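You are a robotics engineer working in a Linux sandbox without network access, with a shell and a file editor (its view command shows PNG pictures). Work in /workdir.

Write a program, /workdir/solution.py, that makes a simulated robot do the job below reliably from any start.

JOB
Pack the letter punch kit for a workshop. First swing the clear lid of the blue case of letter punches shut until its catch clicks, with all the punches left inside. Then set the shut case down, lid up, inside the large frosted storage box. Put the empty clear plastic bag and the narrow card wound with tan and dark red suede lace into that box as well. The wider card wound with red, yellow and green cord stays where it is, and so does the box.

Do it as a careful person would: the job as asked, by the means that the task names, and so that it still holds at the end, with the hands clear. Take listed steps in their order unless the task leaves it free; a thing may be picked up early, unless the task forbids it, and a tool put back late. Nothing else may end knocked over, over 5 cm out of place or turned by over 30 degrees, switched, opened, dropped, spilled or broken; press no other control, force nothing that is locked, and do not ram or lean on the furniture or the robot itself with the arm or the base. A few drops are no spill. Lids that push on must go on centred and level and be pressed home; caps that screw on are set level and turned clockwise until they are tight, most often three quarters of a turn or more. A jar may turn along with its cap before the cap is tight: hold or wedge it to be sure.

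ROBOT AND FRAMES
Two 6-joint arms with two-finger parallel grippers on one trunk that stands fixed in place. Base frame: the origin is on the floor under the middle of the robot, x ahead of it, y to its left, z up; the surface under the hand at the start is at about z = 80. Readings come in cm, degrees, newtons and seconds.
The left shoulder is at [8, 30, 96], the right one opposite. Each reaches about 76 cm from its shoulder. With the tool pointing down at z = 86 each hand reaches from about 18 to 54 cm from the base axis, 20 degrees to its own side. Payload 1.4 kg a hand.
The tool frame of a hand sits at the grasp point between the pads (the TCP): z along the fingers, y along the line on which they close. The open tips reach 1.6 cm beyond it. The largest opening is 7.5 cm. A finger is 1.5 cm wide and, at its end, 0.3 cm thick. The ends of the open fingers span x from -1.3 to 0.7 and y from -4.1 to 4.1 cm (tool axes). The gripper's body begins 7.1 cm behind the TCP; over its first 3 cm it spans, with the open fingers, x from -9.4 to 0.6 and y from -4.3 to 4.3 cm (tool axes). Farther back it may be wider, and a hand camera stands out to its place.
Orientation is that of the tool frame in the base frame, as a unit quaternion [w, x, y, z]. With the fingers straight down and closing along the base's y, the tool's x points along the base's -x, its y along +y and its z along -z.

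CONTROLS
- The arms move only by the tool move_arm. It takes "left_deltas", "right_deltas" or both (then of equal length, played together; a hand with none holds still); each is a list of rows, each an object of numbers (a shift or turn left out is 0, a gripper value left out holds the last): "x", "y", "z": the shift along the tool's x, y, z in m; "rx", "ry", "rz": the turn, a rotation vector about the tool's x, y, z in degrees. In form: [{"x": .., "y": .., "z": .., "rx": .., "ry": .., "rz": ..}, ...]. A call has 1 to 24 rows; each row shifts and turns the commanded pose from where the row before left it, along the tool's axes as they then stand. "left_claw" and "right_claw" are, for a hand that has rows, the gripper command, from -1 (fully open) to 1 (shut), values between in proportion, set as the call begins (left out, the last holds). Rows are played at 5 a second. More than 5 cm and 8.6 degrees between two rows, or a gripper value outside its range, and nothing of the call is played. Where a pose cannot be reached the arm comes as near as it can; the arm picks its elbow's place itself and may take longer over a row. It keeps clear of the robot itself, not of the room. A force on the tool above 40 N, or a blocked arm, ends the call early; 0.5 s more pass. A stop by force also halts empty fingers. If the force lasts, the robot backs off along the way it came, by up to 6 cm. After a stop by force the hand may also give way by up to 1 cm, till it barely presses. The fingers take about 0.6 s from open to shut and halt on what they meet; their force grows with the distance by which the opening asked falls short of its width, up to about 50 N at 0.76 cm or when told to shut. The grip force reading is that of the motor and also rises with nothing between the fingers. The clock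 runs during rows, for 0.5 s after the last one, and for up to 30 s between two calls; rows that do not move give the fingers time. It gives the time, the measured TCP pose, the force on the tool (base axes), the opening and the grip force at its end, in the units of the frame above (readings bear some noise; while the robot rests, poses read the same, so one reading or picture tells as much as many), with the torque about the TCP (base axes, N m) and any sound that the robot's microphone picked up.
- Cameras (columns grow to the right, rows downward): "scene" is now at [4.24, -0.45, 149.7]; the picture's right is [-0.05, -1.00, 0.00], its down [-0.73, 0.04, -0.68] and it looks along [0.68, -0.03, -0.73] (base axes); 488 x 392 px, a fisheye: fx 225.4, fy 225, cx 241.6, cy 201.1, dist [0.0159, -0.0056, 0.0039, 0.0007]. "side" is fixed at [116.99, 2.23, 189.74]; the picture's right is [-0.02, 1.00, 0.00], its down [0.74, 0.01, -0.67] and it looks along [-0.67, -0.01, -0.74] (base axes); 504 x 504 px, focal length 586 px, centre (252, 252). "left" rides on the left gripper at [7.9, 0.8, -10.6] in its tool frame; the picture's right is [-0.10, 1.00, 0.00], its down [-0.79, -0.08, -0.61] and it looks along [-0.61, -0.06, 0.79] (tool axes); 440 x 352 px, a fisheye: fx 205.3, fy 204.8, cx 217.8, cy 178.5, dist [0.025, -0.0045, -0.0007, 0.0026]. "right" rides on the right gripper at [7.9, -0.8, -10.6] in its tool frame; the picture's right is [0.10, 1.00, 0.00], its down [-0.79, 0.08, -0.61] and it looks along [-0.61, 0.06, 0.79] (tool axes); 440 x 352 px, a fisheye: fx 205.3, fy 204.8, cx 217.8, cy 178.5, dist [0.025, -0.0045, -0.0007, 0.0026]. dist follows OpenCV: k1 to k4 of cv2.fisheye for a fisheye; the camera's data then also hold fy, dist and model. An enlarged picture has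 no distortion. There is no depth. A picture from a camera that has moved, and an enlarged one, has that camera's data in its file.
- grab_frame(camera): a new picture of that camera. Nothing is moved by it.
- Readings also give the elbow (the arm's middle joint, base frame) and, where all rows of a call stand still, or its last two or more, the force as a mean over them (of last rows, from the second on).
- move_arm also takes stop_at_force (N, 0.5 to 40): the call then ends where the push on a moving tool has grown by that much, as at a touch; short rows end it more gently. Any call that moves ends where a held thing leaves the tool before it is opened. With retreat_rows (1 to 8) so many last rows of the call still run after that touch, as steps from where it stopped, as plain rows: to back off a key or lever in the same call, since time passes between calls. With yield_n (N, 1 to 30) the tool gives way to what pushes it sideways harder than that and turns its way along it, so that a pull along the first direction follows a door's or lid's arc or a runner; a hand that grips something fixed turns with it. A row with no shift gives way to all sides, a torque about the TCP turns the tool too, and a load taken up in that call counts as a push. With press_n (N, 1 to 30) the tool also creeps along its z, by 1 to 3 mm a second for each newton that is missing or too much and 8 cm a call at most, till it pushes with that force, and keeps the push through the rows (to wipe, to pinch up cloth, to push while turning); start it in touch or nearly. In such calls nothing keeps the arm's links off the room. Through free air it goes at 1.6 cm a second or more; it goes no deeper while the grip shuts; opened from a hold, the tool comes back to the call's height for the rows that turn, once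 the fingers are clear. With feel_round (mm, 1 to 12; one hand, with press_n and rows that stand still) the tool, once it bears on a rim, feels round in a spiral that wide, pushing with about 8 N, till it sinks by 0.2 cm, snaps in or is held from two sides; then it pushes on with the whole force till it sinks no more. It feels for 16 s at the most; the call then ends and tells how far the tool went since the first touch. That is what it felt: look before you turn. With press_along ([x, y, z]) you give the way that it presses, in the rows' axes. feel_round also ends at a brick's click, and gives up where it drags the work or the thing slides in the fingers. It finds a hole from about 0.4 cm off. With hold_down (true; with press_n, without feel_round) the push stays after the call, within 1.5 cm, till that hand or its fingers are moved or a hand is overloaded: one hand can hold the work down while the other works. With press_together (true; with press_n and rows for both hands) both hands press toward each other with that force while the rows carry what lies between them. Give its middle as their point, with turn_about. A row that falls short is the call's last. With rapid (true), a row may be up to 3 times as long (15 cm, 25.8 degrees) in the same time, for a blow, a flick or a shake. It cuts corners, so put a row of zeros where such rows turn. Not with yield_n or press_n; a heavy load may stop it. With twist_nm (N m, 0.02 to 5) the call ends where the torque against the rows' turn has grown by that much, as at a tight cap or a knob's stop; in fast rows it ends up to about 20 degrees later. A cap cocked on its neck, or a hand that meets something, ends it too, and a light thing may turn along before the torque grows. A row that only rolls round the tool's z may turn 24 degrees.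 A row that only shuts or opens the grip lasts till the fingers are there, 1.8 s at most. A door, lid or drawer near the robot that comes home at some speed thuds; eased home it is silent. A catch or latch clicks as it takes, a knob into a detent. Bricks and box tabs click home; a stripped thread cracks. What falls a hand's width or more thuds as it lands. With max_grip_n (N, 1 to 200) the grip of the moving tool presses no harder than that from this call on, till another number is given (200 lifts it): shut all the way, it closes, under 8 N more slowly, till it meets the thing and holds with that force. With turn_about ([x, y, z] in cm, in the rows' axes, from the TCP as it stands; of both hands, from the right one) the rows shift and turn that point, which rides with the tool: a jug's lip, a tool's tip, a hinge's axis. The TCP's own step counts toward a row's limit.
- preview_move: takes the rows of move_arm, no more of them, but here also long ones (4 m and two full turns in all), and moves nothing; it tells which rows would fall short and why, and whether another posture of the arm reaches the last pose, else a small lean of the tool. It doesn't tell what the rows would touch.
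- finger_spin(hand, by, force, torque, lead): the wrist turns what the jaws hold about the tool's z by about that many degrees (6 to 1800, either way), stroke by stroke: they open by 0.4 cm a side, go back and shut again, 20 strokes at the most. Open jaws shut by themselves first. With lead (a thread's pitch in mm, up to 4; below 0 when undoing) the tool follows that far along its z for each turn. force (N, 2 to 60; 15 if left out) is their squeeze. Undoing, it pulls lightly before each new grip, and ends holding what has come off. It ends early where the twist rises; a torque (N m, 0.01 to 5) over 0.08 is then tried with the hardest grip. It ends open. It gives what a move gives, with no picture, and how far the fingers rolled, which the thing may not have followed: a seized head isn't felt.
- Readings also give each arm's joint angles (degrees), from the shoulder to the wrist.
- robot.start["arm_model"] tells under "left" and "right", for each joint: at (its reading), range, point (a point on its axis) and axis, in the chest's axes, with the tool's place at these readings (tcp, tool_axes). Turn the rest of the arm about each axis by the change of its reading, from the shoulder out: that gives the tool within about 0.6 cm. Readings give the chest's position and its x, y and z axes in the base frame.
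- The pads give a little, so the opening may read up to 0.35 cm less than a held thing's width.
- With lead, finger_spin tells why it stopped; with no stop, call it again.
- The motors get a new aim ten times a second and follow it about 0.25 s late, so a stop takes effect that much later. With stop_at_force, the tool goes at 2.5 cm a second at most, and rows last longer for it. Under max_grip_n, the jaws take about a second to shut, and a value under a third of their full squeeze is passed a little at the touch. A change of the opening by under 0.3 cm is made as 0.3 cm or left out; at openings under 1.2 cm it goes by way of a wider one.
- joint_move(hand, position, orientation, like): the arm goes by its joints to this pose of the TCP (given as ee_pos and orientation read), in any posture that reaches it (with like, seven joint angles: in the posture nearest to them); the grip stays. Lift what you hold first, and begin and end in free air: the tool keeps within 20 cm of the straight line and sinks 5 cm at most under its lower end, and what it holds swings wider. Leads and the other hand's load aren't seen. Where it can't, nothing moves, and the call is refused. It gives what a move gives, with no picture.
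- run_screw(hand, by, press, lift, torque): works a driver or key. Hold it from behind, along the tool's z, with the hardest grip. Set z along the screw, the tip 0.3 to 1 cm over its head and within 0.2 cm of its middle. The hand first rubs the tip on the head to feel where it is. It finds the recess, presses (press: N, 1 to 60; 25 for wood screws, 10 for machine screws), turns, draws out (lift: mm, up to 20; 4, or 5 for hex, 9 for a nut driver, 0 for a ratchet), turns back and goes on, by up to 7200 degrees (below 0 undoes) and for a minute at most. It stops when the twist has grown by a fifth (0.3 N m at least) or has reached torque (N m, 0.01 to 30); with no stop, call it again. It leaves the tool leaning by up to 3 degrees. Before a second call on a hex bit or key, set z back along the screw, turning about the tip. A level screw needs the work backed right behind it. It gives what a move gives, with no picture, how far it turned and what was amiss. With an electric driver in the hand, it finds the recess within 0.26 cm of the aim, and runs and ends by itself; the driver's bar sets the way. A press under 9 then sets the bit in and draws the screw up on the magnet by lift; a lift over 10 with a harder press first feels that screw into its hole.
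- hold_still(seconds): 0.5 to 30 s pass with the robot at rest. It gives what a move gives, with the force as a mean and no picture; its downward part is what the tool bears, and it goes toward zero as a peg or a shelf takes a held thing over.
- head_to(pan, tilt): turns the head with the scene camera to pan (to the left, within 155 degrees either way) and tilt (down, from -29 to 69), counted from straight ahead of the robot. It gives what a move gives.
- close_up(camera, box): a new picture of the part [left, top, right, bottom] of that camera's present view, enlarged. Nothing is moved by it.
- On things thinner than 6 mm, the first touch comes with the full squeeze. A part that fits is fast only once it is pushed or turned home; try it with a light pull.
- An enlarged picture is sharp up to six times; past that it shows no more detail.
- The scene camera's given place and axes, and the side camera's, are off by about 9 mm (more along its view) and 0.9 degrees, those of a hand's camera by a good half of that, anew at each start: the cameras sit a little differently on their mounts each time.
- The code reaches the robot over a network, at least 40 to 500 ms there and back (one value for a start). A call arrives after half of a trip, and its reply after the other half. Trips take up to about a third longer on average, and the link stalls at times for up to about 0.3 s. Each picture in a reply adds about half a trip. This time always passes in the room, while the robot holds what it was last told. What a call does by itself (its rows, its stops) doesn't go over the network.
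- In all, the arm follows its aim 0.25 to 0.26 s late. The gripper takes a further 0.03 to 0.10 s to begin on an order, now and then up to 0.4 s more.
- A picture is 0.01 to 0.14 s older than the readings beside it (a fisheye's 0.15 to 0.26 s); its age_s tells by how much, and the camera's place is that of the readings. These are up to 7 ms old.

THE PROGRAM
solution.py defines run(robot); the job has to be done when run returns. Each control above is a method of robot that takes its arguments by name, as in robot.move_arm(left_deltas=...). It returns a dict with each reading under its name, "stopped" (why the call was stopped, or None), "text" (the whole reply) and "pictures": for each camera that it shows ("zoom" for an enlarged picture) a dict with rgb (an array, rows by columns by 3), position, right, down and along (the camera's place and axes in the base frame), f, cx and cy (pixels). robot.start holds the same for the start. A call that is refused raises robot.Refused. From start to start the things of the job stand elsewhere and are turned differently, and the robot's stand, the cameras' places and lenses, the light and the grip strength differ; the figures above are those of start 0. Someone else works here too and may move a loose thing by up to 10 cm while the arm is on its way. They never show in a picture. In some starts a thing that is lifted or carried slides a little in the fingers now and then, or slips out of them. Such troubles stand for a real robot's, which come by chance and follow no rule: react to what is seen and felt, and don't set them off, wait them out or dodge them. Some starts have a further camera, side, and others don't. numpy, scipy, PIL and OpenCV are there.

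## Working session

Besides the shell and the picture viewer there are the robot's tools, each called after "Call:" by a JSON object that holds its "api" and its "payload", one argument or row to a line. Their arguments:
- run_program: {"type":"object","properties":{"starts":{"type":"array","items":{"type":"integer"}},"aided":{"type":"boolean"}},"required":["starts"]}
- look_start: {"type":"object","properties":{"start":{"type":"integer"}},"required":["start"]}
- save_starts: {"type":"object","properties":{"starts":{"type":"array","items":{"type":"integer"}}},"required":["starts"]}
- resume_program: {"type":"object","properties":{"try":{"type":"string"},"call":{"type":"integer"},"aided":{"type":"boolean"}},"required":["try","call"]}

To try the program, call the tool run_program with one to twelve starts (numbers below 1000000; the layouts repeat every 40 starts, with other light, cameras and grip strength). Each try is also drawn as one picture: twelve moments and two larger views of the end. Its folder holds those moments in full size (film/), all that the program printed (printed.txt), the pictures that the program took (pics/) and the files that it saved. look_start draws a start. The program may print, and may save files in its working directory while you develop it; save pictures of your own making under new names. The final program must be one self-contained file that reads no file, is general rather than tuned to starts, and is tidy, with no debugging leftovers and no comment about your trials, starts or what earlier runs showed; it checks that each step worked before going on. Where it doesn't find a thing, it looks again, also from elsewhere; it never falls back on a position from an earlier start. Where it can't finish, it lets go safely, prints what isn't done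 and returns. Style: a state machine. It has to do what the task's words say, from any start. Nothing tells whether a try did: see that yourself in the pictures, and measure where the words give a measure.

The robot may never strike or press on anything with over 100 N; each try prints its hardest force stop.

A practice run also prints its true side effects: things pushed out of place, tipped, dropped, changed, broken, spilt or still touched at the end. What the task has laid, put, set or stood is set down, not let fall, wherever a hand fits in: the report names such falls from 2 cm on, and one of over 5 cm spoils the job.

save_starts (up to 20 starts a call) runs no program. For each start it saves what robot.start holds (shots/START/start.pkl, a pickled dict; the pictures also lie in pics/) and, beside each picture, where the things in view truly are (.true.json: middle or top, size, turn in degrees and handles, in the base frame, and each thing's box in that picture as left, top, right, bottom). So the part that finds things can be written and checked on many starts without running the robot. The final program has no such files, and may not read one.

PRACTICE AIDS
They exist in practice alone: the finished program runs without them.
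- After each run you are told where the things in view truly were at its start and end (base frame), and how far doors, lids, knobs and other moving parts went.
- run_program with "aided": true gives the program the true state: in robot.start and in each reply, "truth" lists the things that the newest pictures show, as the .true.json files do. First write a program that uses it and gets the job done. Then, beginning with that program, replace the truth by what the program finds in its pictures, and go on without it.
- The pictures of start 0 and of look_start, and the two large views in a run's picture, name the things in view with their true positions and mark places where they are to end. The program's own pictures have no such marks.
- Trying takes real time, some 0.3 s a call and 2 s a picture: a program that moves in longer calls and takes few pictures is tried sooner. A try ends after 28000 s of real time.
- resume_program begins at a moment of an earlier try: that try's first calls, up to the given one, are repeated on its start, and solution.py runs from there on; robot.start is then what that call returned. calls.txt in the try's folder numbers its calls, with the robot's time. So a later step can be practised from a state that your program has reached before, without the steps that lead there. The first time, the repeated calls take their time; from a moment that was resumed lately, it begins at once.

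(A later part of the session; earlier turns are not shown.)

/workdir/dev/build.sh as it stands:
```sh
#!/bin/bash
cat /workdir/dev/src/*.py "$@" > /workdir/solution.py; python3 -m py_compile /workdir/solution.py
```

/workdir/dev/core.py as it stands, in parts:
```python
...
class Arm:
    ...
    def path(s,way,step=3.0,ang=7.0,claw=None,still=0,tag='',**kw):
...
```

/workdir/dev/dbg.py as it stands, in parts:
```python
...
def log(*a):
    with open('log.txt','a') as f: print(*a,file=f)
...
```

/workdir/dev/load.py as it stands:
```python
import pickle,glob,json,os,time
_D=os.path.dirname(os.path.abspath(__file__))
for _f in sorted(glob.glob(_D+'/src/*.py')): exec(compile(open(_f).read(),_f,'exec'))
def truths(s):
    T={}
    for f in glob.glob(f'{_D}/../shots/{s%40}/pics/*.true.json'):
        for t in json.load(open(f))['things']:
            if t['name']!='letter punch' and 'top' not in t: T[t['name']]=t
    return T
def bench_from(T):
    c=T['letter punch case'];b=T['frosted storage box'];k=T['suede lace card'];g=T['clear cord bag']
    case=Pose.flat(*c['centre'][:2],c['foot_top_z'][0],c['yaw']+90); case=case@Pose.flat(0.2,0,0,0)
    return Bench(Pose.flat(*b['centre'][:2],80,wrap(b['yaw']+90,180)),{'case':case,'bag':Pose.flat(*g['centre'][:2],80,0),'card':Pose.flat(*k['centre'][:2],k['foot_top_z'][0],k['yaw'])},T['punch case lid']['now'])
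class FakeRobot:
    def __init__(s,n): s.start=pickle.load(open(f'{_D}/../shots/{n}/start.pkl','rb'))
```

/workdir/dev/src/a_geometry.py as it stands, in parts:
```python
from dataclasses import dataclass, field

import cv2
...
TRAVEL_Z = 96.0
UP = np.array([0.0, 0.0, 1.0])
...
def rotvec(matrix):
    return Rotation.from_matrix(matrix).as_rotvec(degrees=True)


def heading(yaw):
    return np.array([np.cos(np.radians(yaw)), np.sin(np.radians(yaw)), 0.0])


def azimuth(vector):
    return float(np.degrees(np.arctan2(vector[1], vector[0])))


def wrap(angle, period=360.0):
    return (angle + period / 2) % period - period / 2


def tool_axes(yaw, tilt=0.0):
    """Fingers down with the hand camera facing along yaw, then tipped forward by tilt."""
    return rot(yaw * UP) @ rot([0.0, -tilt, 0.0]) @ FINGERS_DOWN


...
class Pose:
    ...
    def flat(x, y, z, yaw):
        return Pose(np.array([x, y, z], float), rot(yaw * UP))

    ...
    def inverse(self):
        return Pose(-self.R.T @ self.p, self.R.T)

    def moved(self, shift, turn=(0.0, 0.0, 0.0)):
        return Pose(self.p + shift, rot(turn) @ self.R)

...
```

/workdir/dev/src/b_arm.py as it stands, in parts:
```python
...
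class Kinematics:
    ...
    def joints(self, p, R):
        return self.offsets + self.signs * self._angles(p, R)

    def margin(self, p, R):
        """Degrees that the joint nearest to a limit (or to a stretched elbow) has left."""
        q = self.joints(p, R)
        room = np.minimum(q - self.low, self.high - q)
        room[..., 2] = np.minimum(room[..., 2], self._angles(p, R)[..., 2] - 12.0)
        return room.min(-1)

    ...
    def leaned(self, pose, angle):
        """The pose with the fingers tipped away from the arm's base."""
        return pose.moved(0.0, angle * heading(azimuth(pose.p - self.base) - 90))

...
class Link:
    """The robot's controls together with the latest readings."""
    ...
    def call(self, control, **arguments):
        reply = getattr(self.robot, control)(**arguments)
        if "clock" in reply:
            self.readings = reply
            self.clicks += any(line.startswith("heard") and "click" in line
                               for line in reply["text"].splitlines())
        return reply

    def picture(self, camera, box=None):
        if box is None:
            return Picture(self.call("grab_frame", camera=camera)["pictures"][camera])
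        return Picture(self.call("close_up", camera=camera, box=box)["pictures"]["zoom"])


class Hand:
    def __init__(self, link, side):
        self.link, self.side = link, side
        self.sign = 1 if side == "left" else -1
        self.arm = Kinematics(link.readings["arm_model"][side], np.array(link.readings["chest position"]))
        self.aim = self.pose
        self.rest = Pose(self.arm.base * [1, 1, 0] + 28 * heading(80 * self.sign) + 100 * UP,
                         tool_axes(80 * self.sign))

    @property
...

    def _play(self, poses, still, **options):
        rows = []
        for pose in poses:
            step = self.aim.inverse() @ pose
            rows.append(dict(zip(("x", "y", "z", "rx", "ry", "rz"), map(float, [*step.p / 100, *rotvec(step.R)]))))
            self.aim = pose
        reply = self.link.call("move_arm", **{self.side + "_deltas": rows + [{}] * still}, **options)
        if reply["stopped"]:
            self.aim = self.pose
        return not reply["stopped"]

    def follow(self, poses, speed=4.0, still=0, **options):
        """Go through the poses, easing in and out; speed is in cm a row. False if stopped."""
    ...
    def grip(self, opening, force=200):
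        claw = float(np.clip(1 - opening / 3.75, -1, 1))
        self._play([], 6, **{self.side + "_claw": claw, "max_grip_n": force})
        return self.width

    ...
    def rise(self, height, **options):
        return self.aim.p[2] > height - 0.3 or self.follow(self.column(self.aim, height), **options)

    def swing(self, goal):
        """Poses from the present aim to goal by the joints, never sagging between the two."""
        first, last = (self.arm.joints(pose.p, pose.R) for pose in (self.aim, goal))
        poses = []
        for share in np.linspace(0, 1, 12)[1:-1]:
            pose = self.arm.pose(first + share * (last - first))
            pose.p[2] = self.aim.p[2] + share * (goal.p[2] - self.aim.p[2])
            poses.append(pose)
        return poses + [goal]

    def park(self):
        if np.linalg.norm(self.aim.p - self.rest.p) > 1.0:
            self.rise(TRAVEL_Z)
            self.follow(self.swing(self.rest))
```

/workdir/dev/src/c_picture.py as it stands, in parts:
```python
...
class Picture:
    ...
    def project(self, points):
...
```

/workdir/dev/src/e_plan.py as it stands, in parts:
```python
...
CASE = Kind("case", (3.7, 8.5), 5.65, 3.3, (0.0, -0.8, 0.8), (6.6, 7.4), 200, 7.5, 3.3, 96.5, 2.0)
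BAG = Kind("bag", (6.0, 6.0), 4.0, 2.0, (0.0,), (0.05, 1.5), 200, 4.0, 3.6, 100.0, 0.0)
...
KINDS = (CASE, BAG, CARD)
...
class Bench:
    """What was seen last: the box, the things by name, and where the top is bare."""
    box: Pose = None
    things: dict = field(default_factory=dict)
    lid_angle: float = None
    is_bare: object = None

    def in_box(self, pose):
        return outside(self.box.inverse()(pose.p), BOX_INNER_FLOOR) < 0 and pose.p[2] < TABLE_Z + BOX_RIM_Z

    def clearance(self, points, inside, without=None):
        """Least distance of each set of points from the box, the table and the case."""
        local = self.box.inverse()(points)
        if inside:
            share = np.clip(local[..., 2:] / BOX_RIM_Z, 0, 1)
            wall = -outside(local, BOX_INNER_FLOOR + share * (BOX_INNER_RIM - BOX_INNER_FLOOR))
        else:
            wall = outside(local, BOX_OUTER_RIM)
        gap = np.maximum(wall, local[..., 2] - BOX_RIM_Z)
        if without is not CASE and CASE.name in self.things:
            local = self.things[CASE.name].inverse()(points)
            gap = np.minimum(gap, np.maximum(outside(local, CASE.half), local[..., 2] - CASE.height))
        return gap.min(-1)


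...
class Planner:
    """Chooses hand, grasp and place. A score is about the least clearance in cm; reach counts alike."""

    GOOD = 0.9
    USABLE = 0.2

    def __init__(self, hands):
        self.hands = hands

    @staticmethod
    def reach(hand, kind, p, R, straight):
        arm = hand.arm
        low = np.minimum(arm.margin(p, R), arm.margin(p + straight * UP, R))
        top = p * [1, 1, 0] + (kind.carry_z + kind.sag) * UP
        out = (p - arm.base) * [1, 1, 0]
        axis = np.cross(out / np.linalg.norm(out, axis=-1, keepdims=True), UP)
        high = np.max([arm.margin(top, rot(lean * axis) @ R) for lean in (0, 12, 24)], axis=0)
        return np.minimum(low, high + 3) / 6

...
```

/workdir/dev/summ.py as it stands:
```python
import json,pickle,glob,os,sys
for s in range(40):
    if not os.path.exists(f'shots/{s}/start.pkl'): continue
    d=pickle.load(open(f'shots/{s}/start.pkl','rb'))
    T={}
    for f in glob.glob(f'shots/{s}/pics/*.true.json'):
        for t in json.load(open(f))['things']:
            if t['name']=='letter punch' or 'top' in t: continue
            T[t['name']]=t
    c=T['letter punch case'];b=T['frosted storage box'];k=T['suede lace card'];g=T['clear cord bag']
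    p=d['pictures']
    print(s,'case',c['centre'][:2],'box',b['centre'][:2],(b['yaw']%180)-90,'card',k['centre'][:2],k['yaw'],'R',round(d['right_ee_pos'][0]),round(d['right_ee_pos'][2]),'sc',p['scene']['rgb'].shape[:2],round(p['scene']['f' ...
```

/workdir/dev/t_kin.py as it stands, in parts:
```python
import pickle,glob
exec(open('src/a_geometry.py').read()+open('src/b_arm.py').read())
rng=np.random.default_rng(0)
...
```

View /workdir/view/a.png

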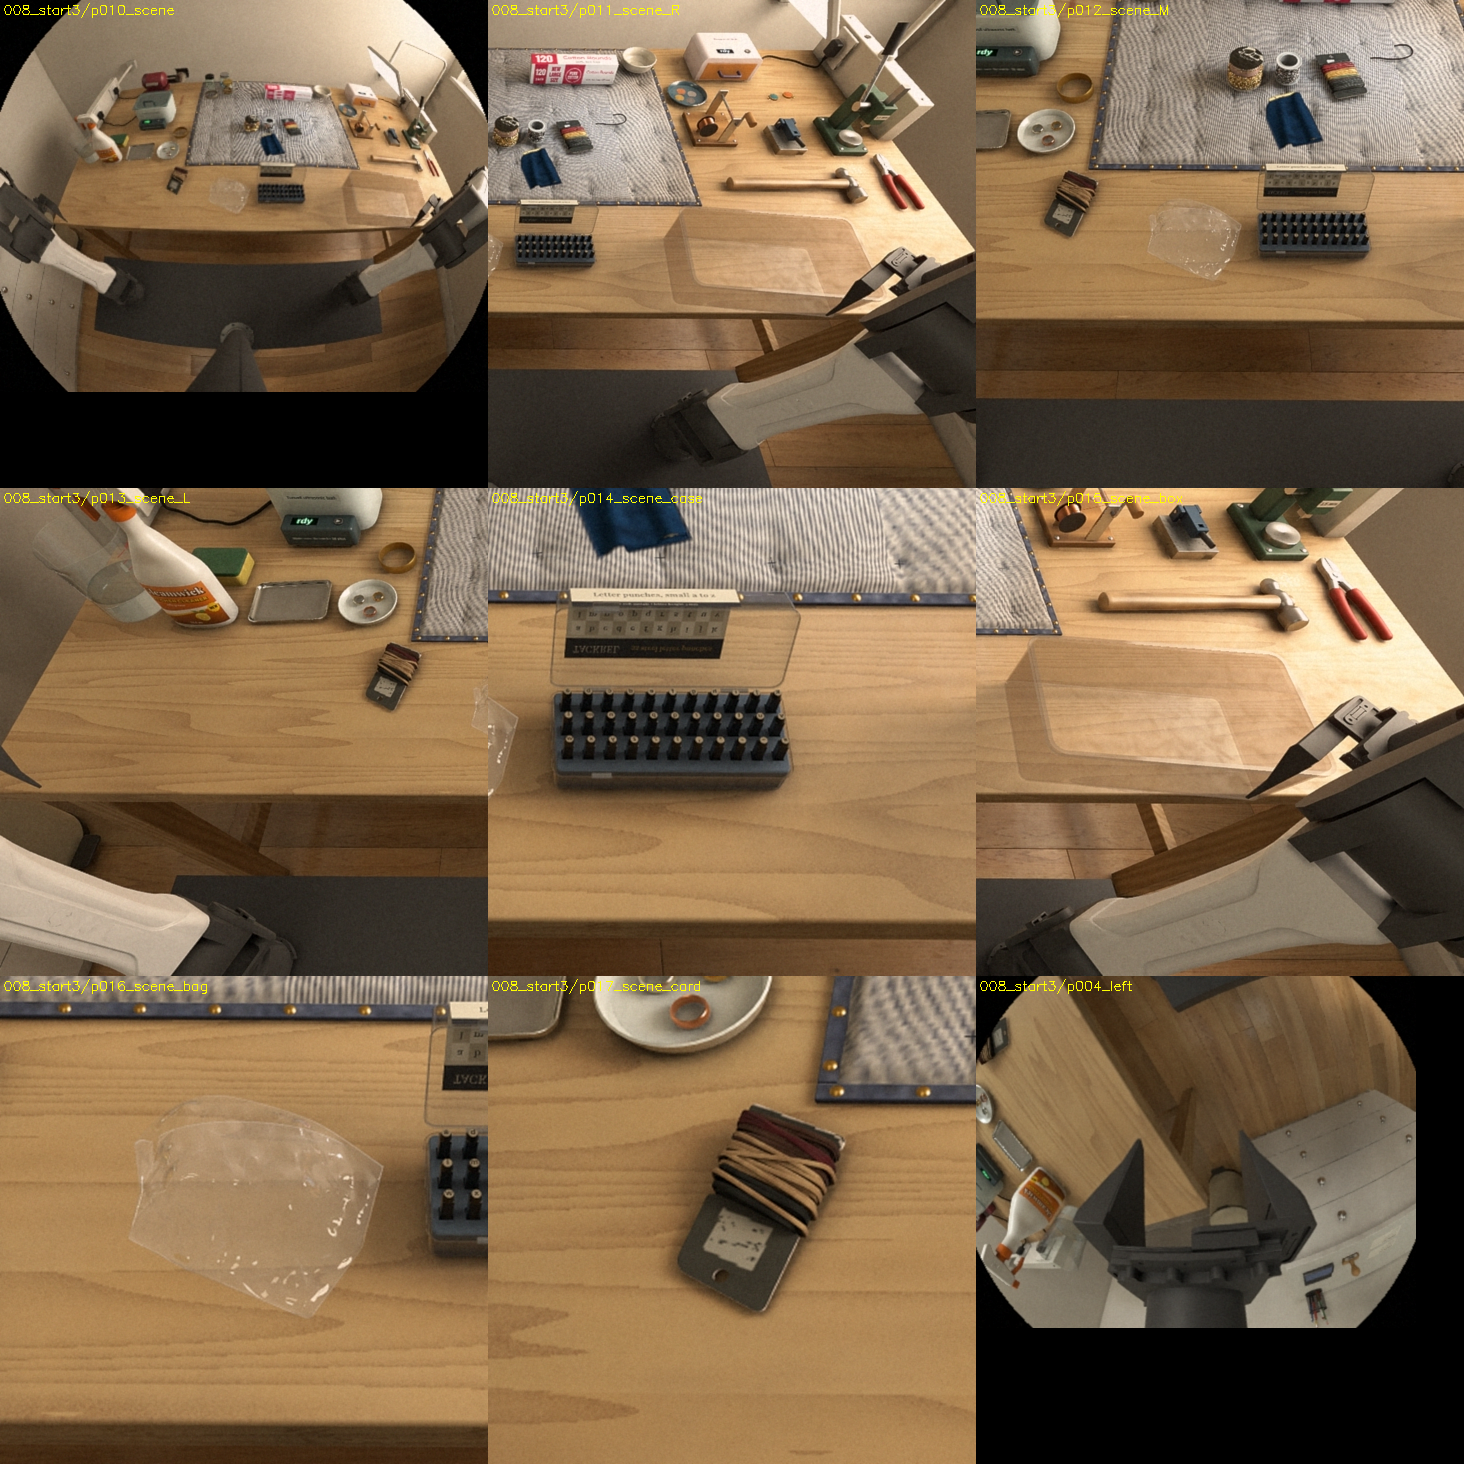

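```bash
cd /workdir/dev; python3 - <<'E'
from load import *
k=Link(FakeRobot(3));L=Hand(k,'left');R=Hand(k,'right')
print(L.arm.low,L.arm.high,R.arm.low,R.arm.high,L.arm.base,L.arm.lengths)
for az in (80,90,100,110):
    print(az,[h.arm.margin(h.arm.base*[1,1,0]+28*heading(az*h.sign)+100*UP,tool_axes(az*h.sign)).round() for h in (L,R)])
print(k.readings.keys()); print(k.readings['text'][:1500])
E
python3 summ.py | head -50
```

```text
[-148.  -88.    2.  -88.    2. -118.] [173. 118. 175.  88. 178. 118.] [-148.  -88.    2.  -88.    2. -118.] [173. 118. 175.  88. 178. 118.] [ 5.98 30.02 91.92] [26.40357083 25.22656692  7.40185275]
80 [np.float64(7.0), np.float64(7.0)]
90 [np.float64(7.0), np.float64(7.0)]
100 [np.float64(7.0), np.float64(7.0)]
110 [np.float64(7.0), np.float64(7.0)]
dict_keys(['stopped', 'text', 'clock', 'left_ee_pos', 'left_orientation', 'left_ft_force', 'left_moment', 'left_width', 'left_finger_force', 'left_joint angles', 'left_elbow', 'right_ee_pos', 'right_orientation', 'right_ft_force', 'right_moment', 'right_width', 'right_finger_force', 'right_joint angles', 'right_elbow', 'chest position', 'chest axes', 'head pan, tilt', 'pictures', 'arm_model'])
clock: 0.0
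left_ee_pos: [39.94, 30.02, 88.5]
left_orientation: [0.005, 0.004, 1.0, 0.003]
left_ft_force: [0.3, 0.0, -0.2]
left_moment: [-0.02, 0.0, -0.05]
left_width: 7.51
left_finger_force: 0.1
left_joint angles: [0.2, 26.7, 0.0, 93.2, 59.5, 90.3, -0.4]
left_elbow: [19.88, 30.0, 119.59]
right_ee_pos: [39.88, -30.2, 88.41]
right_orientation: [0.004, 0.006, 1.0, -0.004]
right_ft_force: [0.8, -0.6, -0.1]
right_moment: [-0.02, -0.02, -0.02]
right_width: 7.51
right_finger_force: 0.0
right_joint angles: [-0.2, 26.8, 0.0, 93.2, 59.6, 90.5, 0.6]
right_elbow: [19.91, -30.0, 119.61]
chest position: [-0.02, 0.02, 96.01]
chest axes: [[1.0, 0.0, 0.0], [0.0, 1.0, 0.0], [0.0, 0.0, 1.0]]
head pan, tilt: [-5.8, 49.3]
```

```bash
cd /workdir; python3 dev/summ.py | head -50; python3 -c "
import sys; sys.path.insert(0,'dev')
from load import *
k=Link(FakeRobot(3));L=Hand(k,'left')
for r in (26,28,30,32):
  for z in (96,98,100): print(r,z,L.arm.joints(L.arm.base*[1,1,0]+r*heading(0)+z*UP,tool_axes(0)).round())
"
```

```text
0 case [42.3, 5.0] box [37.9, -24.3] -3.0 card [33.9, 41.3] -62.0 R 40 89 sc (392, 488) 225 [  4.  -0. 150.] h (352, 440) 205
1 case [42.3, 5.0] box [37.9, -22.9] 12.0 card [46.4, 49.2] -132.0 R 40 88 sc (392, 488) 225 [  4.   1. 149.] h (352, 440) 205
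2 case [42.3, 5.0] box [40.8, -27.8] -1.0 card [44.3, 43.9] -1.0 R 40 88 sc (392, 488) 225 [  1.  -2. 147.] h (352, 440) 205
3 case [42.3, -15.0] box [37.8, -55.5] -5.0 card [48.9, 23.7] 69.0 R 40 88 sc (392, 488) 225 [  5.  -1. 149.] h (352, 440) 205
4 case [42.3, 5.0] box [38.6, -25.6] 18.0 card [50.0, 43.0] 178.0 R 40 88 sc (392, 488) 225 [  1.   2. 147.] h (352, 440) 205
5 case [42.3, 5.0] box [39.5, -27.2] 16.0 card [38.3, 45.8] -118.0 R 40 88 sc (392, 488) 225 [  4.  -1. 150.] h (352, 440) 205
6 case [42.3, -5.0] box [40.1, -44.4] -31.0 card [34.4, 28.0] 37.0 R 31 88 sc (392, 488) 225 [  1.  -1. 147.] h (352, 440) 205
7 case [42.3, 5.0] box [37.7, -22.8] 4.0 card [47.9, 49.5] -175.0 R 40 89 sc (392, 488) 225 [  4.  -1. 150.] h (352, 440) 205
8 case [37.3, 0.0] box [37.5, -28.4] 13.0 card [31.4, 43.2] -143.0 R 40 89 sc (392, 488) 225 [  1.  -2. 147.] h (352, 440) 205
9 case [37.3, 5.0] box [36.4, -28.3] 6.0 card [31.6, 43.2] 54.0 R 40 89 sc (392, 488) 225 [  1.   2. 147.] h (352, 440) 205
10 case [47.3, 0.0] box [45.6, -38.7] 11.0 card [39.1, 42.3] 70.0 R 40 88 sc (392, 488) 225 [  4.  -1. 150.] h (352, 440) 205
11 case [47.3, -10.0] box [45.4, -38.2] -19.0 card [54.6, 29.3] 149.0 R 31 88 sc (392, 488) 225 [  2.  -1. 147.] h (352, 440) 205
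12 case [42.3, 0.0] box [39.7, -29.2] -2.0 card [47.8, 36.0] -115.0 R 40 88 sc (392, 488) 225 [  1.  -0. 147.] h (352, 440) 205
13 case [37.3, 10.0] box [37.5, -20.0] 0.0 card [28.5, 49.0] 155.0 R 40 89 sc (392, 488) 225 [  2.   2. 147.] h (352, 440) 205
14 case [42.3, 10.0] box [39.9, -19.5] 29.0 card [35.1, 55.6] 104.0 R 40 89 sc (392, 488) 225 [  1.   1. 147.] h (352, 440) 205
15 case [37.3, 0.0] box [37.5, -30.0] 0.0 card [37.6, 36.9] -47.0 R 40 88 sc (392, 488) 225 [  2.  -1. 148.] h (352, 440) 205
16 case [42.3, 5.0] box [38.0, -22.7] 2.0 card [50.4, 46.6] -74.0 R 40 89 sc (392, 488) 225 [  1.   0. 147.] h (352, 440) 205
17 case [47.3, 0.0] box [44.9, -30.1] 0.0 card [39.2, 44.2] 96.0 R 40 88 sc (392, 488) 225 [  5.  -0. 151.] h (352, 440) 205
18 case [37.3, 0.0] box [39.9, -30.1] 0.0 card [46.3, 36.8] 76.0 R 40 87 sc (392, 488) 225 [  1.  -0. 147.] h (352, 440) 205
19 case [42.3, 5.0] box [39.5, -32.8] -16.0 card [40.9, 52.4] -171.0 R 40 89 sc (392, 488) 225 [  2.   1. 147.] h (352, 440) 205
20 case [47.3, -10.0] box [45.4, -47.5] -16.0 card [40.9, 33.6] -180.0 R 31 88 sc (392, 488) 225 [  1.  -1. 147.] h (352, 440) 205
21 case [47.3, 5.0] box [49.3, -28.9] -11.0 card [42.5, 35.2] -88.0 R 31 88 sc (392, 488) 225 [  3.  -1. 148.] h (352, 440) 205
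22 case [42.3, -15.0] box [39.5, -51.9] 12.0 card [47.3, 22.2] -61.0 R 31 88 sc (392, 488) 225 [  4.  -3. 150.] h (352, 440) 205
23 case [42.3, 10.0] box [37.2, -17.5] 4.0 card [46.8, 52.7] 156.0 R 50 87 sc (392, 488) 225 [  1.   1. 147.] h (352, 440) 205
24 case [42.3, 5.0] box [39.0, -28.8] -19.0 card [45.8, 43.9] -146.0 R 40 88 sc (392, 488) 225 [  1.   1. 147.] h (352, 440) 205
25 case [42.3, 10.0] box [42.5, -27.1] 13.0 card [47.3, 50.3] 50.0 R 40 88 sc (392, 488) 225 [  3.  -2. 148.] h (352, 440) 205
27 case [42.3, 5.0] box [40.6, -32.1] -15.0 card [44.3, 46.1] 115.0 R 40 88 sc (392, 488) 225 [  3.  -1. 148.] h (352, 440) 205
28 case [42.3, -15.0] box [40.5, -53.9] 18.0 card [48.3, 20.7] 85.0 R 40 89 sc (392, 488) 225 [  2.   0. 148.] h (352, 440) 205
29 case [42.3, 0.0] box [45.1, -43.3] -5.0 card [35.3, 44.9] 172.0 R 31 88 sc (392, 488) 225 [  1.  -1. 147.] h (352, 440) 205
30 case [47.3, 0.0] box [45.2, -38.2] 7.0 card [50.1, 43.1] 21.0 R 40 88 sc (392, 488) 225 [  4.   0. 150.] h (352, 440) 205
31 case [37.3, 5.0] box [38.0, -23.5] -12.0 card [39.0, 43.8] -159.0 R 31 89 sc (392, 488) 225 [  4.  -1. 150.] h (352, 440) 205
32 case [47.3, 0.0] box [46.9, -31.8] -19.0 card [50.8, 41.1] 105.0 R 30 88 sc (392, 488) 225 [  4.   1. 149.] h (352, 440) 205
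33 case [37.3, 10.0] box [37.9, -26.0] 9.0 card [36.4, 40.7] -85.0 R 40 89 sc (392, 488) 225 [  4.  -2. 149.] h (352, 440) 205
34 case [42.3, 5.0] box [39.3, -31.4] 13.0 card [40.5, 50.1] 49.0 R 40 88 sc (392, 488) 225 [  1.   1. 147.] h (352, 440) 205
35 case [37.3, 0.0] box [36.9, -27.8] 11.0 card [39.6, 31.5] -101.0 R 40 89 sc (392, 488) 225 [  2.   0. 148.] h (352, 440) 205
36 case [42.3, 5.0] box [45.2, -26.4] 5.0 card [37.9, 49.1] -125.0 R 40 88 sc (392, 488) 225 [  4.   1. 150.] h (352, 440) 205
37 case [42.3, 5.0] box [37.2, -22.7] 4.0 card [48.4, 50.3] -80.0 R 40 89 sc (392, 488) 225 [  4.  -2. 150.] h (352, 440) 205
38 case [47.3, 0.0] box [48.7, -32.0] -7.0 card [43.7, 38.8] -39.0 R 31 88 sc (392, 488) 225 [  4.   1. 150.] h (352, 440) 205
39 case [42.3, 5.0] box [39.8, -25.3] 2.0 card [37.9, 48.1] -123.0 R 40 89 sc (392, 488) 225 [  2.  -0. 147.] h (352, 440) 205
26 96 [  0.   7. 102.  71.  90.   0.]
26 98 [ 0.  7. 97. 76. 90.  0.]
26 100 [ 0.  7. 93. 80. 90.  0.]
28 96 [ 0. 11. 97. 72. 90.  0.]
28 98 [ 0. 11. 92. 77. 90.  0.]
28 100 [ 0. 12. 87. 81. 90.  0.]
30 96 [ 0. 16. 91. 73. 90.  0.]
30 98 [ 0. 16. 87. 78. 90.  0.]
30 100 [ 0. 16. 82. 82. 90.  0.]
32 96 [ 0. 20. 85. 75. 90.  0.]
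32 98 [ 0. 20. 80. 79. 90.  0.]
32 100 [ 0. 21. 75. 84. 90.  0.]
```

```bash
cd /workdir/dev; python3 - <<'E'
import re
s=open('src/b_arm.py').read()
s=s.replace('''        self.rest = Pose(self.arm.base * [1, 1, 0] + 28 * heading(80 * self.sign) + 100 * UP,
                         tool_axes(80 * self.sign))
''','''        self.rest = self.tucked(95.0 * self.sign)
''')
s=s.replace('''    def _play(self''','''    def tucked(self, bearing):
        """A pose close to the shoulder, in which the arm can turn without sweeping the bench."""
        return Pose(self.arm.base * [1, 1, 0] + 24 * heading(bearing) + 99 * UP, tool_axes(bearing))

    def _play(self''')
i=s.index('    def park(self)')
s=s[:i]+'''    def travel(self, goal):
        """Go to a pose at travelling height; to and from the side of the robot the arm stays tucked."""
        self.rise(TRAVEL_Z)
        if self.aim is self.rest or goal is self.rest:
            outer = self.aim if goal is self.rest else goal
            bearing = min(self.sign * azimuth(outer.p - self.arm.base), 30.0) * self.sign
            corner = self.tucked(bearing)
            way = self.swing(self.aim, corner) + self.swing(corner, goal)
        else:
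            way = self.swing(self.aim, goal)
        return self.follow(way, still=1)

    def park(self):
        if self.aim is not self.rest and self.travel(self.rest):
            self.aim = self.rest

    def nudge(self, goal):
        """Move the aim by what the readings show to be missing from goal."""
        pose = self.pose
        return self.follow([self.aim.moved(goal.p - pose.p, rotvec(goal.R @ pose.R.T))], speed=1.5, still=1)

    def settle(self, goal, tolerance=0.1):
        for _ in range(4):
            if np.linalg.norm(goal.p - self.pose.p) < tolerance or not self.nudge(goal):
                break

    @property
    def lag(self):
        """How far the hand stands above its aim: it grows as the hand comes to bear on something."""
        return self.pose.p[2] - self.aim.p[2]

    def lower(self, goal, bearing):
        """Sink to goal in corrected steps, till it is there or the lag passes bearing; gives the height left."""
        start = self.pose.p[2]
        steps = max(1, int(np.ceil((start - goal.p[2]) / 1.0)))
        for z in [*np.linspace(start, goal.p[2], steps + 1)[1:], goal.p[2]]:
            if not self.nudge(goal.moved((z - goal.p[2]) * UP)) or self.lag > bearing:
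                break
        return self.pose.p[2] - goal.p[2]
'''
s=s.replace('''    def swing(self, goal):
        """Poses from the present aim to goal by the joints, never sagging between the two."""
        first, last = (self.arm.joints(pose.p, pose.R) for pose in (self.aim, goal))''','''    def swing(self, start, goal):
        """Poses from start to goal by the joints, never sagging between the two."""
        first, last = (self.arm.joints(pose.p, pose.R) for pose in (start, goal))''')
s=s.replace("pose.p[2] = self.aim.p[2] + share * (goal.p[2] - self.aim.p[2])","pose.p[2] = start.p[2] + share * (goal.p[2] - start.p[2])")
open('src/b_arm.py','w').write(s)
E
cat > src/f_job.py <<'E'


# ---------------------------------------------------------------- the job

class State(Enum):
    PREPARE = auto()
    SURVEY = auto()
    SHUT_LID = auto()
    PLAN = auto()
    APPROACH = auto()
    GRASP = auto()
    CARRY = auto()
    SET_DOWN = auto()
    RELEASE = auto()
    RECOVER = auto()
    GIVE_UP = auto()
    DONE = auto()


# The way of the shut fingertips from behind the open lid to above its front, as (x, z) in the case's frame.
LID_WAY = ((12.0, 4.6), (5.5, 8.6), (2.0, 8.6), (-1.2, 7.3))
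FINGERTIP = np.array([0.0, 0.0, 1.6])
MOST_TRIES = 7


class Job:
    def __init__(self, robot):
        self.link = Link(robot)
        self.hands = [Hand(self.link, "left"), Hand(self.link, "right")]
        self.eyes = Eyes(self.link, self.hands)
        self.planner = Planner(self.hands)
        self.bench = Bench()
        self.latched = False
        self.tries = Counter()
        self.kind = None
        self.transfer = None

    def run(self):
        state = State.PREPARE
        while state is not State.DONE:
            state = self.step(state)

    def step(self, state):
        return getattr(self, state.name.lower())()

    def left_to_do(self):
        things = self.bench.things
        return [kind for kind in KINDS if kind.name not in things or not self.bench.in_box(things[kind.name])]

    def prepare(self):
        for hand in self.hands:
            hand.park()
        self.eyes.prepare()
        return State.SURVEY

    def survey(self):
        for hand in self.hands:
            hand.park()
        self.bench = self.eyes.survey()
        self.latched &= self.bench.lid_shut
        if self.latched and not self.left_to_do():
            return State.DONE
        return State.PLAN if self.latched else State.SHUT_LID

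    def shut_lid(self):
        self.tries["lid"] += 1
        if self.tries["lid"] > MOST_TRIES:
            return State.GIVE_UP
        case = self.bench.things[CASE.name]
        hand, way = self.planner.lid_sweep(case, self.bench.lid_shut)
        hand.grip(0.0)
        column = hand.column(way[0], TRAVEL_Z)
        hand.travel(column[-1])
        seen = self.eyes.from_hand(hand, CASE, case)
        if seen is None or np.linalg.norm(seen.p[:2] - case.p[:2]) > 3.0:
            return State.SURVEY
        clicks = self.link.clicks
        if hand.follow(column[::-1] + way[:1], speed=2.5) and hand.follow(way, speed=1.2):
            for depth in (2.4, 1.0, 1.0, 1.0):
                if not hand.follow([hand.aim.moved(-depth * UP)], speed=0.5, still=1) or self.link.clicks > clicks:
                    break
        self.latched = self.link.clicks > clicks
        hand.rise(TRAVEL_Z)
        return State.SURVEY

    def plan(self):
        self.kind = self.left_to_do()[0]
        self.tries[self.kind.name] += 1
        if self.tries[self.kind.name] > MOST_TRIES:
            return State.GIVE_UP
        self.transfer = self.planner.plan(self.bench, self.kind)
        return State.APPROACH if self.transfer else State.GIVE_UP

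    def approach(self):
        transfer, kind, hand = self.transfer, self.kind, self.transfer.hand
        hand.grip(7.5)
        above = (kind.height - kind.grip_z + FINGERTIP[2] + 1.3) * UP
        column = hand.column((transfer.source @ transfer.grasp).moved(above), TRAVEL_Z)
        hand.travel(column[-1])
        for last in (False, True):
            seen = self.eyes.from_hand(hand, kind, transfer.source)
            if seen is None or np.linalg.norm(seen.p[:2] - transfer.source.p[:2]) > 3.0:
                return State.SURVEY
            transfer.source = seen
            goal = (seen @ transfer.grasp).moved(above)
            if not last:
                hand.follow(hand.column(goal, TRAVEL_Z)[::-1] + [goal.moved(0.8 * UP)], speed=2.5)
            hand.settle(goal)
        return State.GRASP

    def grasp(self):
        transfer, kind, hand = self.transfer, self.kind, self.transfer.hand
        if hand.lower(transfer.source @ transfer.grasp, 1.8) > 0.7:
            return State.RECOVER
        hand.grip(0.0, kind.force)
        if not self.holding():
            return State.RECOVER
        transfer.grasp = transfer.source.inverse() @ hand.pose
        self.eyes.from_hand(hand, kind, transfer.source)
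        return State.CARRY

    def holding(self):
        return self.kind.widths[0] < self.transfer.hand.width < self.kind.widths[1]

    def carry(self):
        transfer, kind, hand = self.transfer, self.kind, self.transfer.hand
        height = kind.carry_z + kind.sag
        if not hand.rise(height, speed=2.0) or not self.holding():
            return State.RECOVER
        column = hand.column(self.release_pose().moved((3.0 + kind.sag) * UP), height)
        if not hand.follow(hand.swing(hand.aim, column[-1]), speed=3.0, still=1) or not self.holding():
            return State.RECOVER
        self.eyes.check_hold(hand, kind, transfer)
        return State.SET_DOWN

    def release_pose(self):
        return (self.transfer.target @ self.transfer.grasp).moved((self.kind.drop_z - self.kind.grip_z) * UP)

    def set_down(self):
        transfer, kind, hand = self.transfer, self.kind, self.transfer.hand
        goal = self.release_pose()
        ready = goal.moved(3.0 * UP)
        inward = 0.0
        if kind is CASE and transfer.into_box:
            inward = self.bench.box.p - transfer.target.p
            inward = 2.5 * inward * [1, 1, 0] / np.linalg.norm(inward)
        start = ready.moved(inward + kind.sag * UP)
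        column = hand.column(start, kind.carry_z + kind.sag)
        if not hand.follow(column[::-1] + [start], speed=1.5) or not self.holding():
            return State.RECOVER
        if kind is CASE and transfer.into_box:
            hand.settle(goal.moved(inward + 1.5 * UP), 0.3)
            hand.settle(goal.moved(1.5 * UP), 0.2)
        else:
            hand.settle(ready, 0.2)
        left = hand.lower(goal.moved(-0.4 * UP), 1.6)
        for _ in range(4 if kind.sag else 0):
            if hand.lag < 0.2:
                hand.follow([hand.aim.moved(-0.8 * UP)], speed=1.0, still=1)
        if kind.sag:
            hand.follow([hand.pose.moved(-0.4 * UP)], speed=1.0, still=1)
        self.left = left
        return State.RELEASE

    def release(self):
        transfer, kind, hand = self.transfer, self.kind, self.transfer.hand
        hand.grip(kind.release)
        hand.settle(hand.pose.moved((kind.height - kind.grip_z + FINGERTIP[2] + 1.3) * UP), 1.0)
        self.eyes.from_hand(hand, kind, transfer.target)
        hand.rise(TRAVEL_Z, speed=2.5)
        return State.SURVEY

    def recover(self):
        hand = self.transfer.hand
        hand.grip(7.5)
        hand.rise(TRAVEL_Z, speed=2.0)
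        return State.SURVEY

    def give_up(self):
        print("Not done:", "lid" * (not self.latched), [kind.name for kind in self.left_to_do()])
        return State.DONE


def run(robot):
    Job(robot).run()
E
python3 - <<'E'
s=open('/workdir/dev/src/a_geometry.py').read()
s=s.replace("from dataclasses import dataclass, field\n","from collections import Counter\nfrom dataclasses import dataclass, field\nfrom enum import Enum, auto\n")
open('/workdir/dev/src/a_geometry.py','w').write(s)
s=open('/workdir/dev/src/e_plan.py').read()
s=s.replace("lid_angle: float = None","lid_shut: bool = False")
s=s.replace('''    @staticmethod
    def reach(hand''','''    def lid_sweep(self, case, lid_down):
        """The hand and the poses that swing the lid down (or only press it, if it is down)."""
        tips = case([(x, 3.0, z) for x, z in LID_WAY[-1 if lid_down else 0:]])
        options = []
        for hand in self.hands:
            bearing = azimuth(tips[0] - hand.arm.base)
            for roll in (0, -45, 45, -90, 90):
                for lean in range(15, 60, 5):
                    R = hand.arm.leaned(Pose(tips[0], tool_axes(bearing + roll)), lean).R
                    way = tips - R @ FINGERTIP
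                    room = hand.arm.margin(np.vstack([way, way[-1] - 4 * UP]), np.array([R] * (len(way) + 1))).min()
                    camera = (R @ [8.7, 0.0, -11.8])[2] - 6.0
                    score = min(room / 6, camera, 1.5) - 0.02 * lean - 0.004 * abs(roll) - 0.004 * abs(bearing)
                    options.append((score, hand, [Pose(p, R) for p in way]))
        return max(options, key=lambda option: option[0])[1:]

    @staticmethod
    def reach(hand''')
open('/workdir/dev/src/e_plan.py','w').write(s)
E
cat > aid.py <<'E'


class Eyes:
    """Truth-fed stand-in that takes the same pictures."""
    def __init__(s,link,hands):
        s.link=link;s.hands=hands;s.T={};s.note(link.robot.start)
    def note(s,r=None):
        for t in (r or {}).get('truth') or getattr(s.link,'truth',[]):
            if t['name']!='letter punch' and 'top' not in t: s.T[t['name']]=t
    def prepare(s):
        for h in s.hands:
            s.link.tag='_cal';s.link.picture(h.side);s.link.picture(h.side,[120,90,320,230])
        s.link.call('head_to',pan=0,tilt=60);s.link.tag='_full'; s.full=s.link.picture('scene');s.n=0
    def zoom(s,x0,x1,y0,y1,z1,tag):
        u=s.full.project(np.array([[x,y,z] for x in(x0,x1) for y in(y0,y1) for z in(80,z1)]))
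        s.link.tag=tag;s.link.picture('scene',[int(v) for v in(*u.min(0),*u.max(0))]);s.note()
    def poses(s):
        T=s.T;c=T['letter punch case'];b=T['frosted storage box'];k=T['suede lace card'];g=T['clear cord bag']
        case=Pose.flat(*c['centre'][:2],c['foot_top_z'][0],c['yaw']+90)@Pose.flat(0.2,0,0,0)
        return Pose.flat(*b['centre'][:2],80,wrap(b['yaw']+90,180)),{'case':case,'bag':Pose.flat(*g['centre'][:2],80,0),'card':Pose.flat(*k['centre'][:2],k['foot_top_z'][0],k['yaw'])}
    def survey(s):
        s.n+=1
        s.zoom(24,62,-76,-16,91,'_R');s.zoom(24,62,-28,28,86,'_M');s.zoom(22,62,14,68,84,'_L')
        box,th=s.poses()
        for n,p,(dx,dy,z) in (('case',th['case'],(9,11,90)),('box',box,(14,19,91)),('bag',th['bag'],(11,11,84)),('card',th['card'],(8,8,83))):
            if s.n==1 or n==getattr(s,'last','case') or (n=='box' and s.n>2):
                x,y,_=p.p;s.zoom(x-dx,x+dx,y-dy,y+dy,z,'_'+n)
        if s.n==1: s.cx=th['case'].p[0]
        log('TRUTH',{n:(t['centre'],t.get('yaw'),t.get('tilt'),t.get('now'),t.get('top_z')) for n,t in s.T.items()})
        return Bench(box,th,s.T['punch case lid']['now']<8,lambda P:np.abs(P[...,0]-s.cx)<12.5)
    def from_hand(s,hand,kind,guess):
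        s.link.tag='_'+kind.name;s.link.picture(hand.side);s.note();s.last=kind.name
        p=s.poses()[1][kind.name]
        if kind is BAG: p=Pose(p.p,guess.R)
        log('  seen',kind.name,p.p.round(2),round(p.yaw),'moved',(p.p-guess.p).round(1))
        return p
    def check_hold(s,hand,kind,transfer):
        s.link.tag='_hold'+kind.name;s.link.picture(hand.side);s.note()
        log('  held',[(t['centre'],t.get('yaw'),t.get('tilt')) for n,t in s.T.items() if kind.name in n and 'lid' not in n],'expected',(hand.pose@transfer.grasp.inverse()).p.round(1))
        if transfer.into_box:
            x,y,_=s.poses()[0].p;s.zoom(x-22,x+22,y-28,y+28,91,'_boxheld')
E
cat >> dbg.py <<'E'
_step=Job.step
def _ls(self,state):
    t=self.transfer
    log('==',state.name,*((t.kind.name,t.hand.side,'src',t.source.p.round(1),round(t.source.yaw),'tgt',t.target.p.round(1),round(t.target.yaw),'box' if t.into_box else 'table','tilt',round(np.degrees(np.arcsin(-t.grasp.R[2,0])))) if state is State.APPROACH else ()))
    return _step(self,state)
Job.step=_ls
E
python3 - <<'E'
s=open('/workdir/dev/dbg.py').read()
s=s.replace("""{rotvec(aim.pose.R@aim.aim.R.T).round(1)}\"""","""{rotvec(aim.pose.R@aim.aim.R.T).round(1)} dq={(np.array(r[h+'_joint angles'])[[0,1,3,4,5,6]]-aim.arm.joints(aim.aim.p,aim.aim.R)).round(1)}\"""")
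open('/workdir/dev/dbg.py','w').write(s)
E
grep -n dq dbg.py | cut -c1-100; ./build.sh dbg.py aid.py
```

```text
19:        d='' if aim is None else f"lag={(aim.pose.p-aim.aim.p).round(2)} {rotvec(aim.pose.R@aim.a
```

Call:
{"api": "run_program", "payload": {
  "starts": [0],
  "aided": true
}}

```text
start 0: the program ran to its end; ended at 305 s after 189 calls; force stops 0; side effects: none; picture: runs/009_start0/film.png
truly, at the start (base frame, cm): punch case lid middle [49.1, 5.0, 85.7], turned to 105.0 degrees (shut 0.0, open 105.0); letter punch case middle [42.3, 5.0, 81.4], turned -90.0 degrees; frosted storage box top [37.9, -24.3, 80.3], turned -93.0 degrees; clear cord bag middle [42.5, 24.0, 81.2]; frosted storage box middle [37.9, -24.3, 85.2], turned -93.0 degrees; suede lace card middle [33.9, 41.3, 81.2], turned -62.0 degrees; letter punch middle [40.5, 12.5, 82.6], turned -90.0 degrees; letter punch middle [42.5, 12.5, 82.6], turned -90.0 degrees; letter punch middle [44.5, 12.5, 82.6], turned -90.0 degrees; letter punch middle [40.5, 11.0, 82.6], turned -90.0 degrees; letter punch middle [42.5, 11.0, 82.6], turned -90.0 degrees; letter punch middle [44.5, 11.0, 82.6], turned -90.0 degrees; letter punch middle [40.5, 9.5, 82.6], turned -90.0 degrees; letter punch middle [42.5, 9.5, 82.6], turned -90.0 degrees; letter punch middle [44.5, 9.5, 82.6], turned -90.0 degrees; letter punch middle [40.5, 8.0, 82.6], turned -90.0 degrees
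truly, at the end (base frame, cm): punch case lid middle [42.5, 5.1, 84.7], turned to -0.0 degrees (shut 0.0, open 105.0); letter punch case middle [42.3, 5.1, 81.4], turned -90.0 degrees; frosted storage box top [37.9, -24.3, 80.3], turned -93.0 degrees; clear cord bag middle [42.5, 24.0, 81.2]; frosted storage box middle [37.9, -24.3, 85.2], turned -93.0 degrees; suede lace card middle [33.9, 41.3, 81.2], turned -62.0 degrees
truly, parts that move: punch case lid turns from 0 (shut) to 105 (open) degrees: 105 at the start, -0 to 105 on the way, -0 at the end
Not done:  ['case', 'bag', 'card']
```

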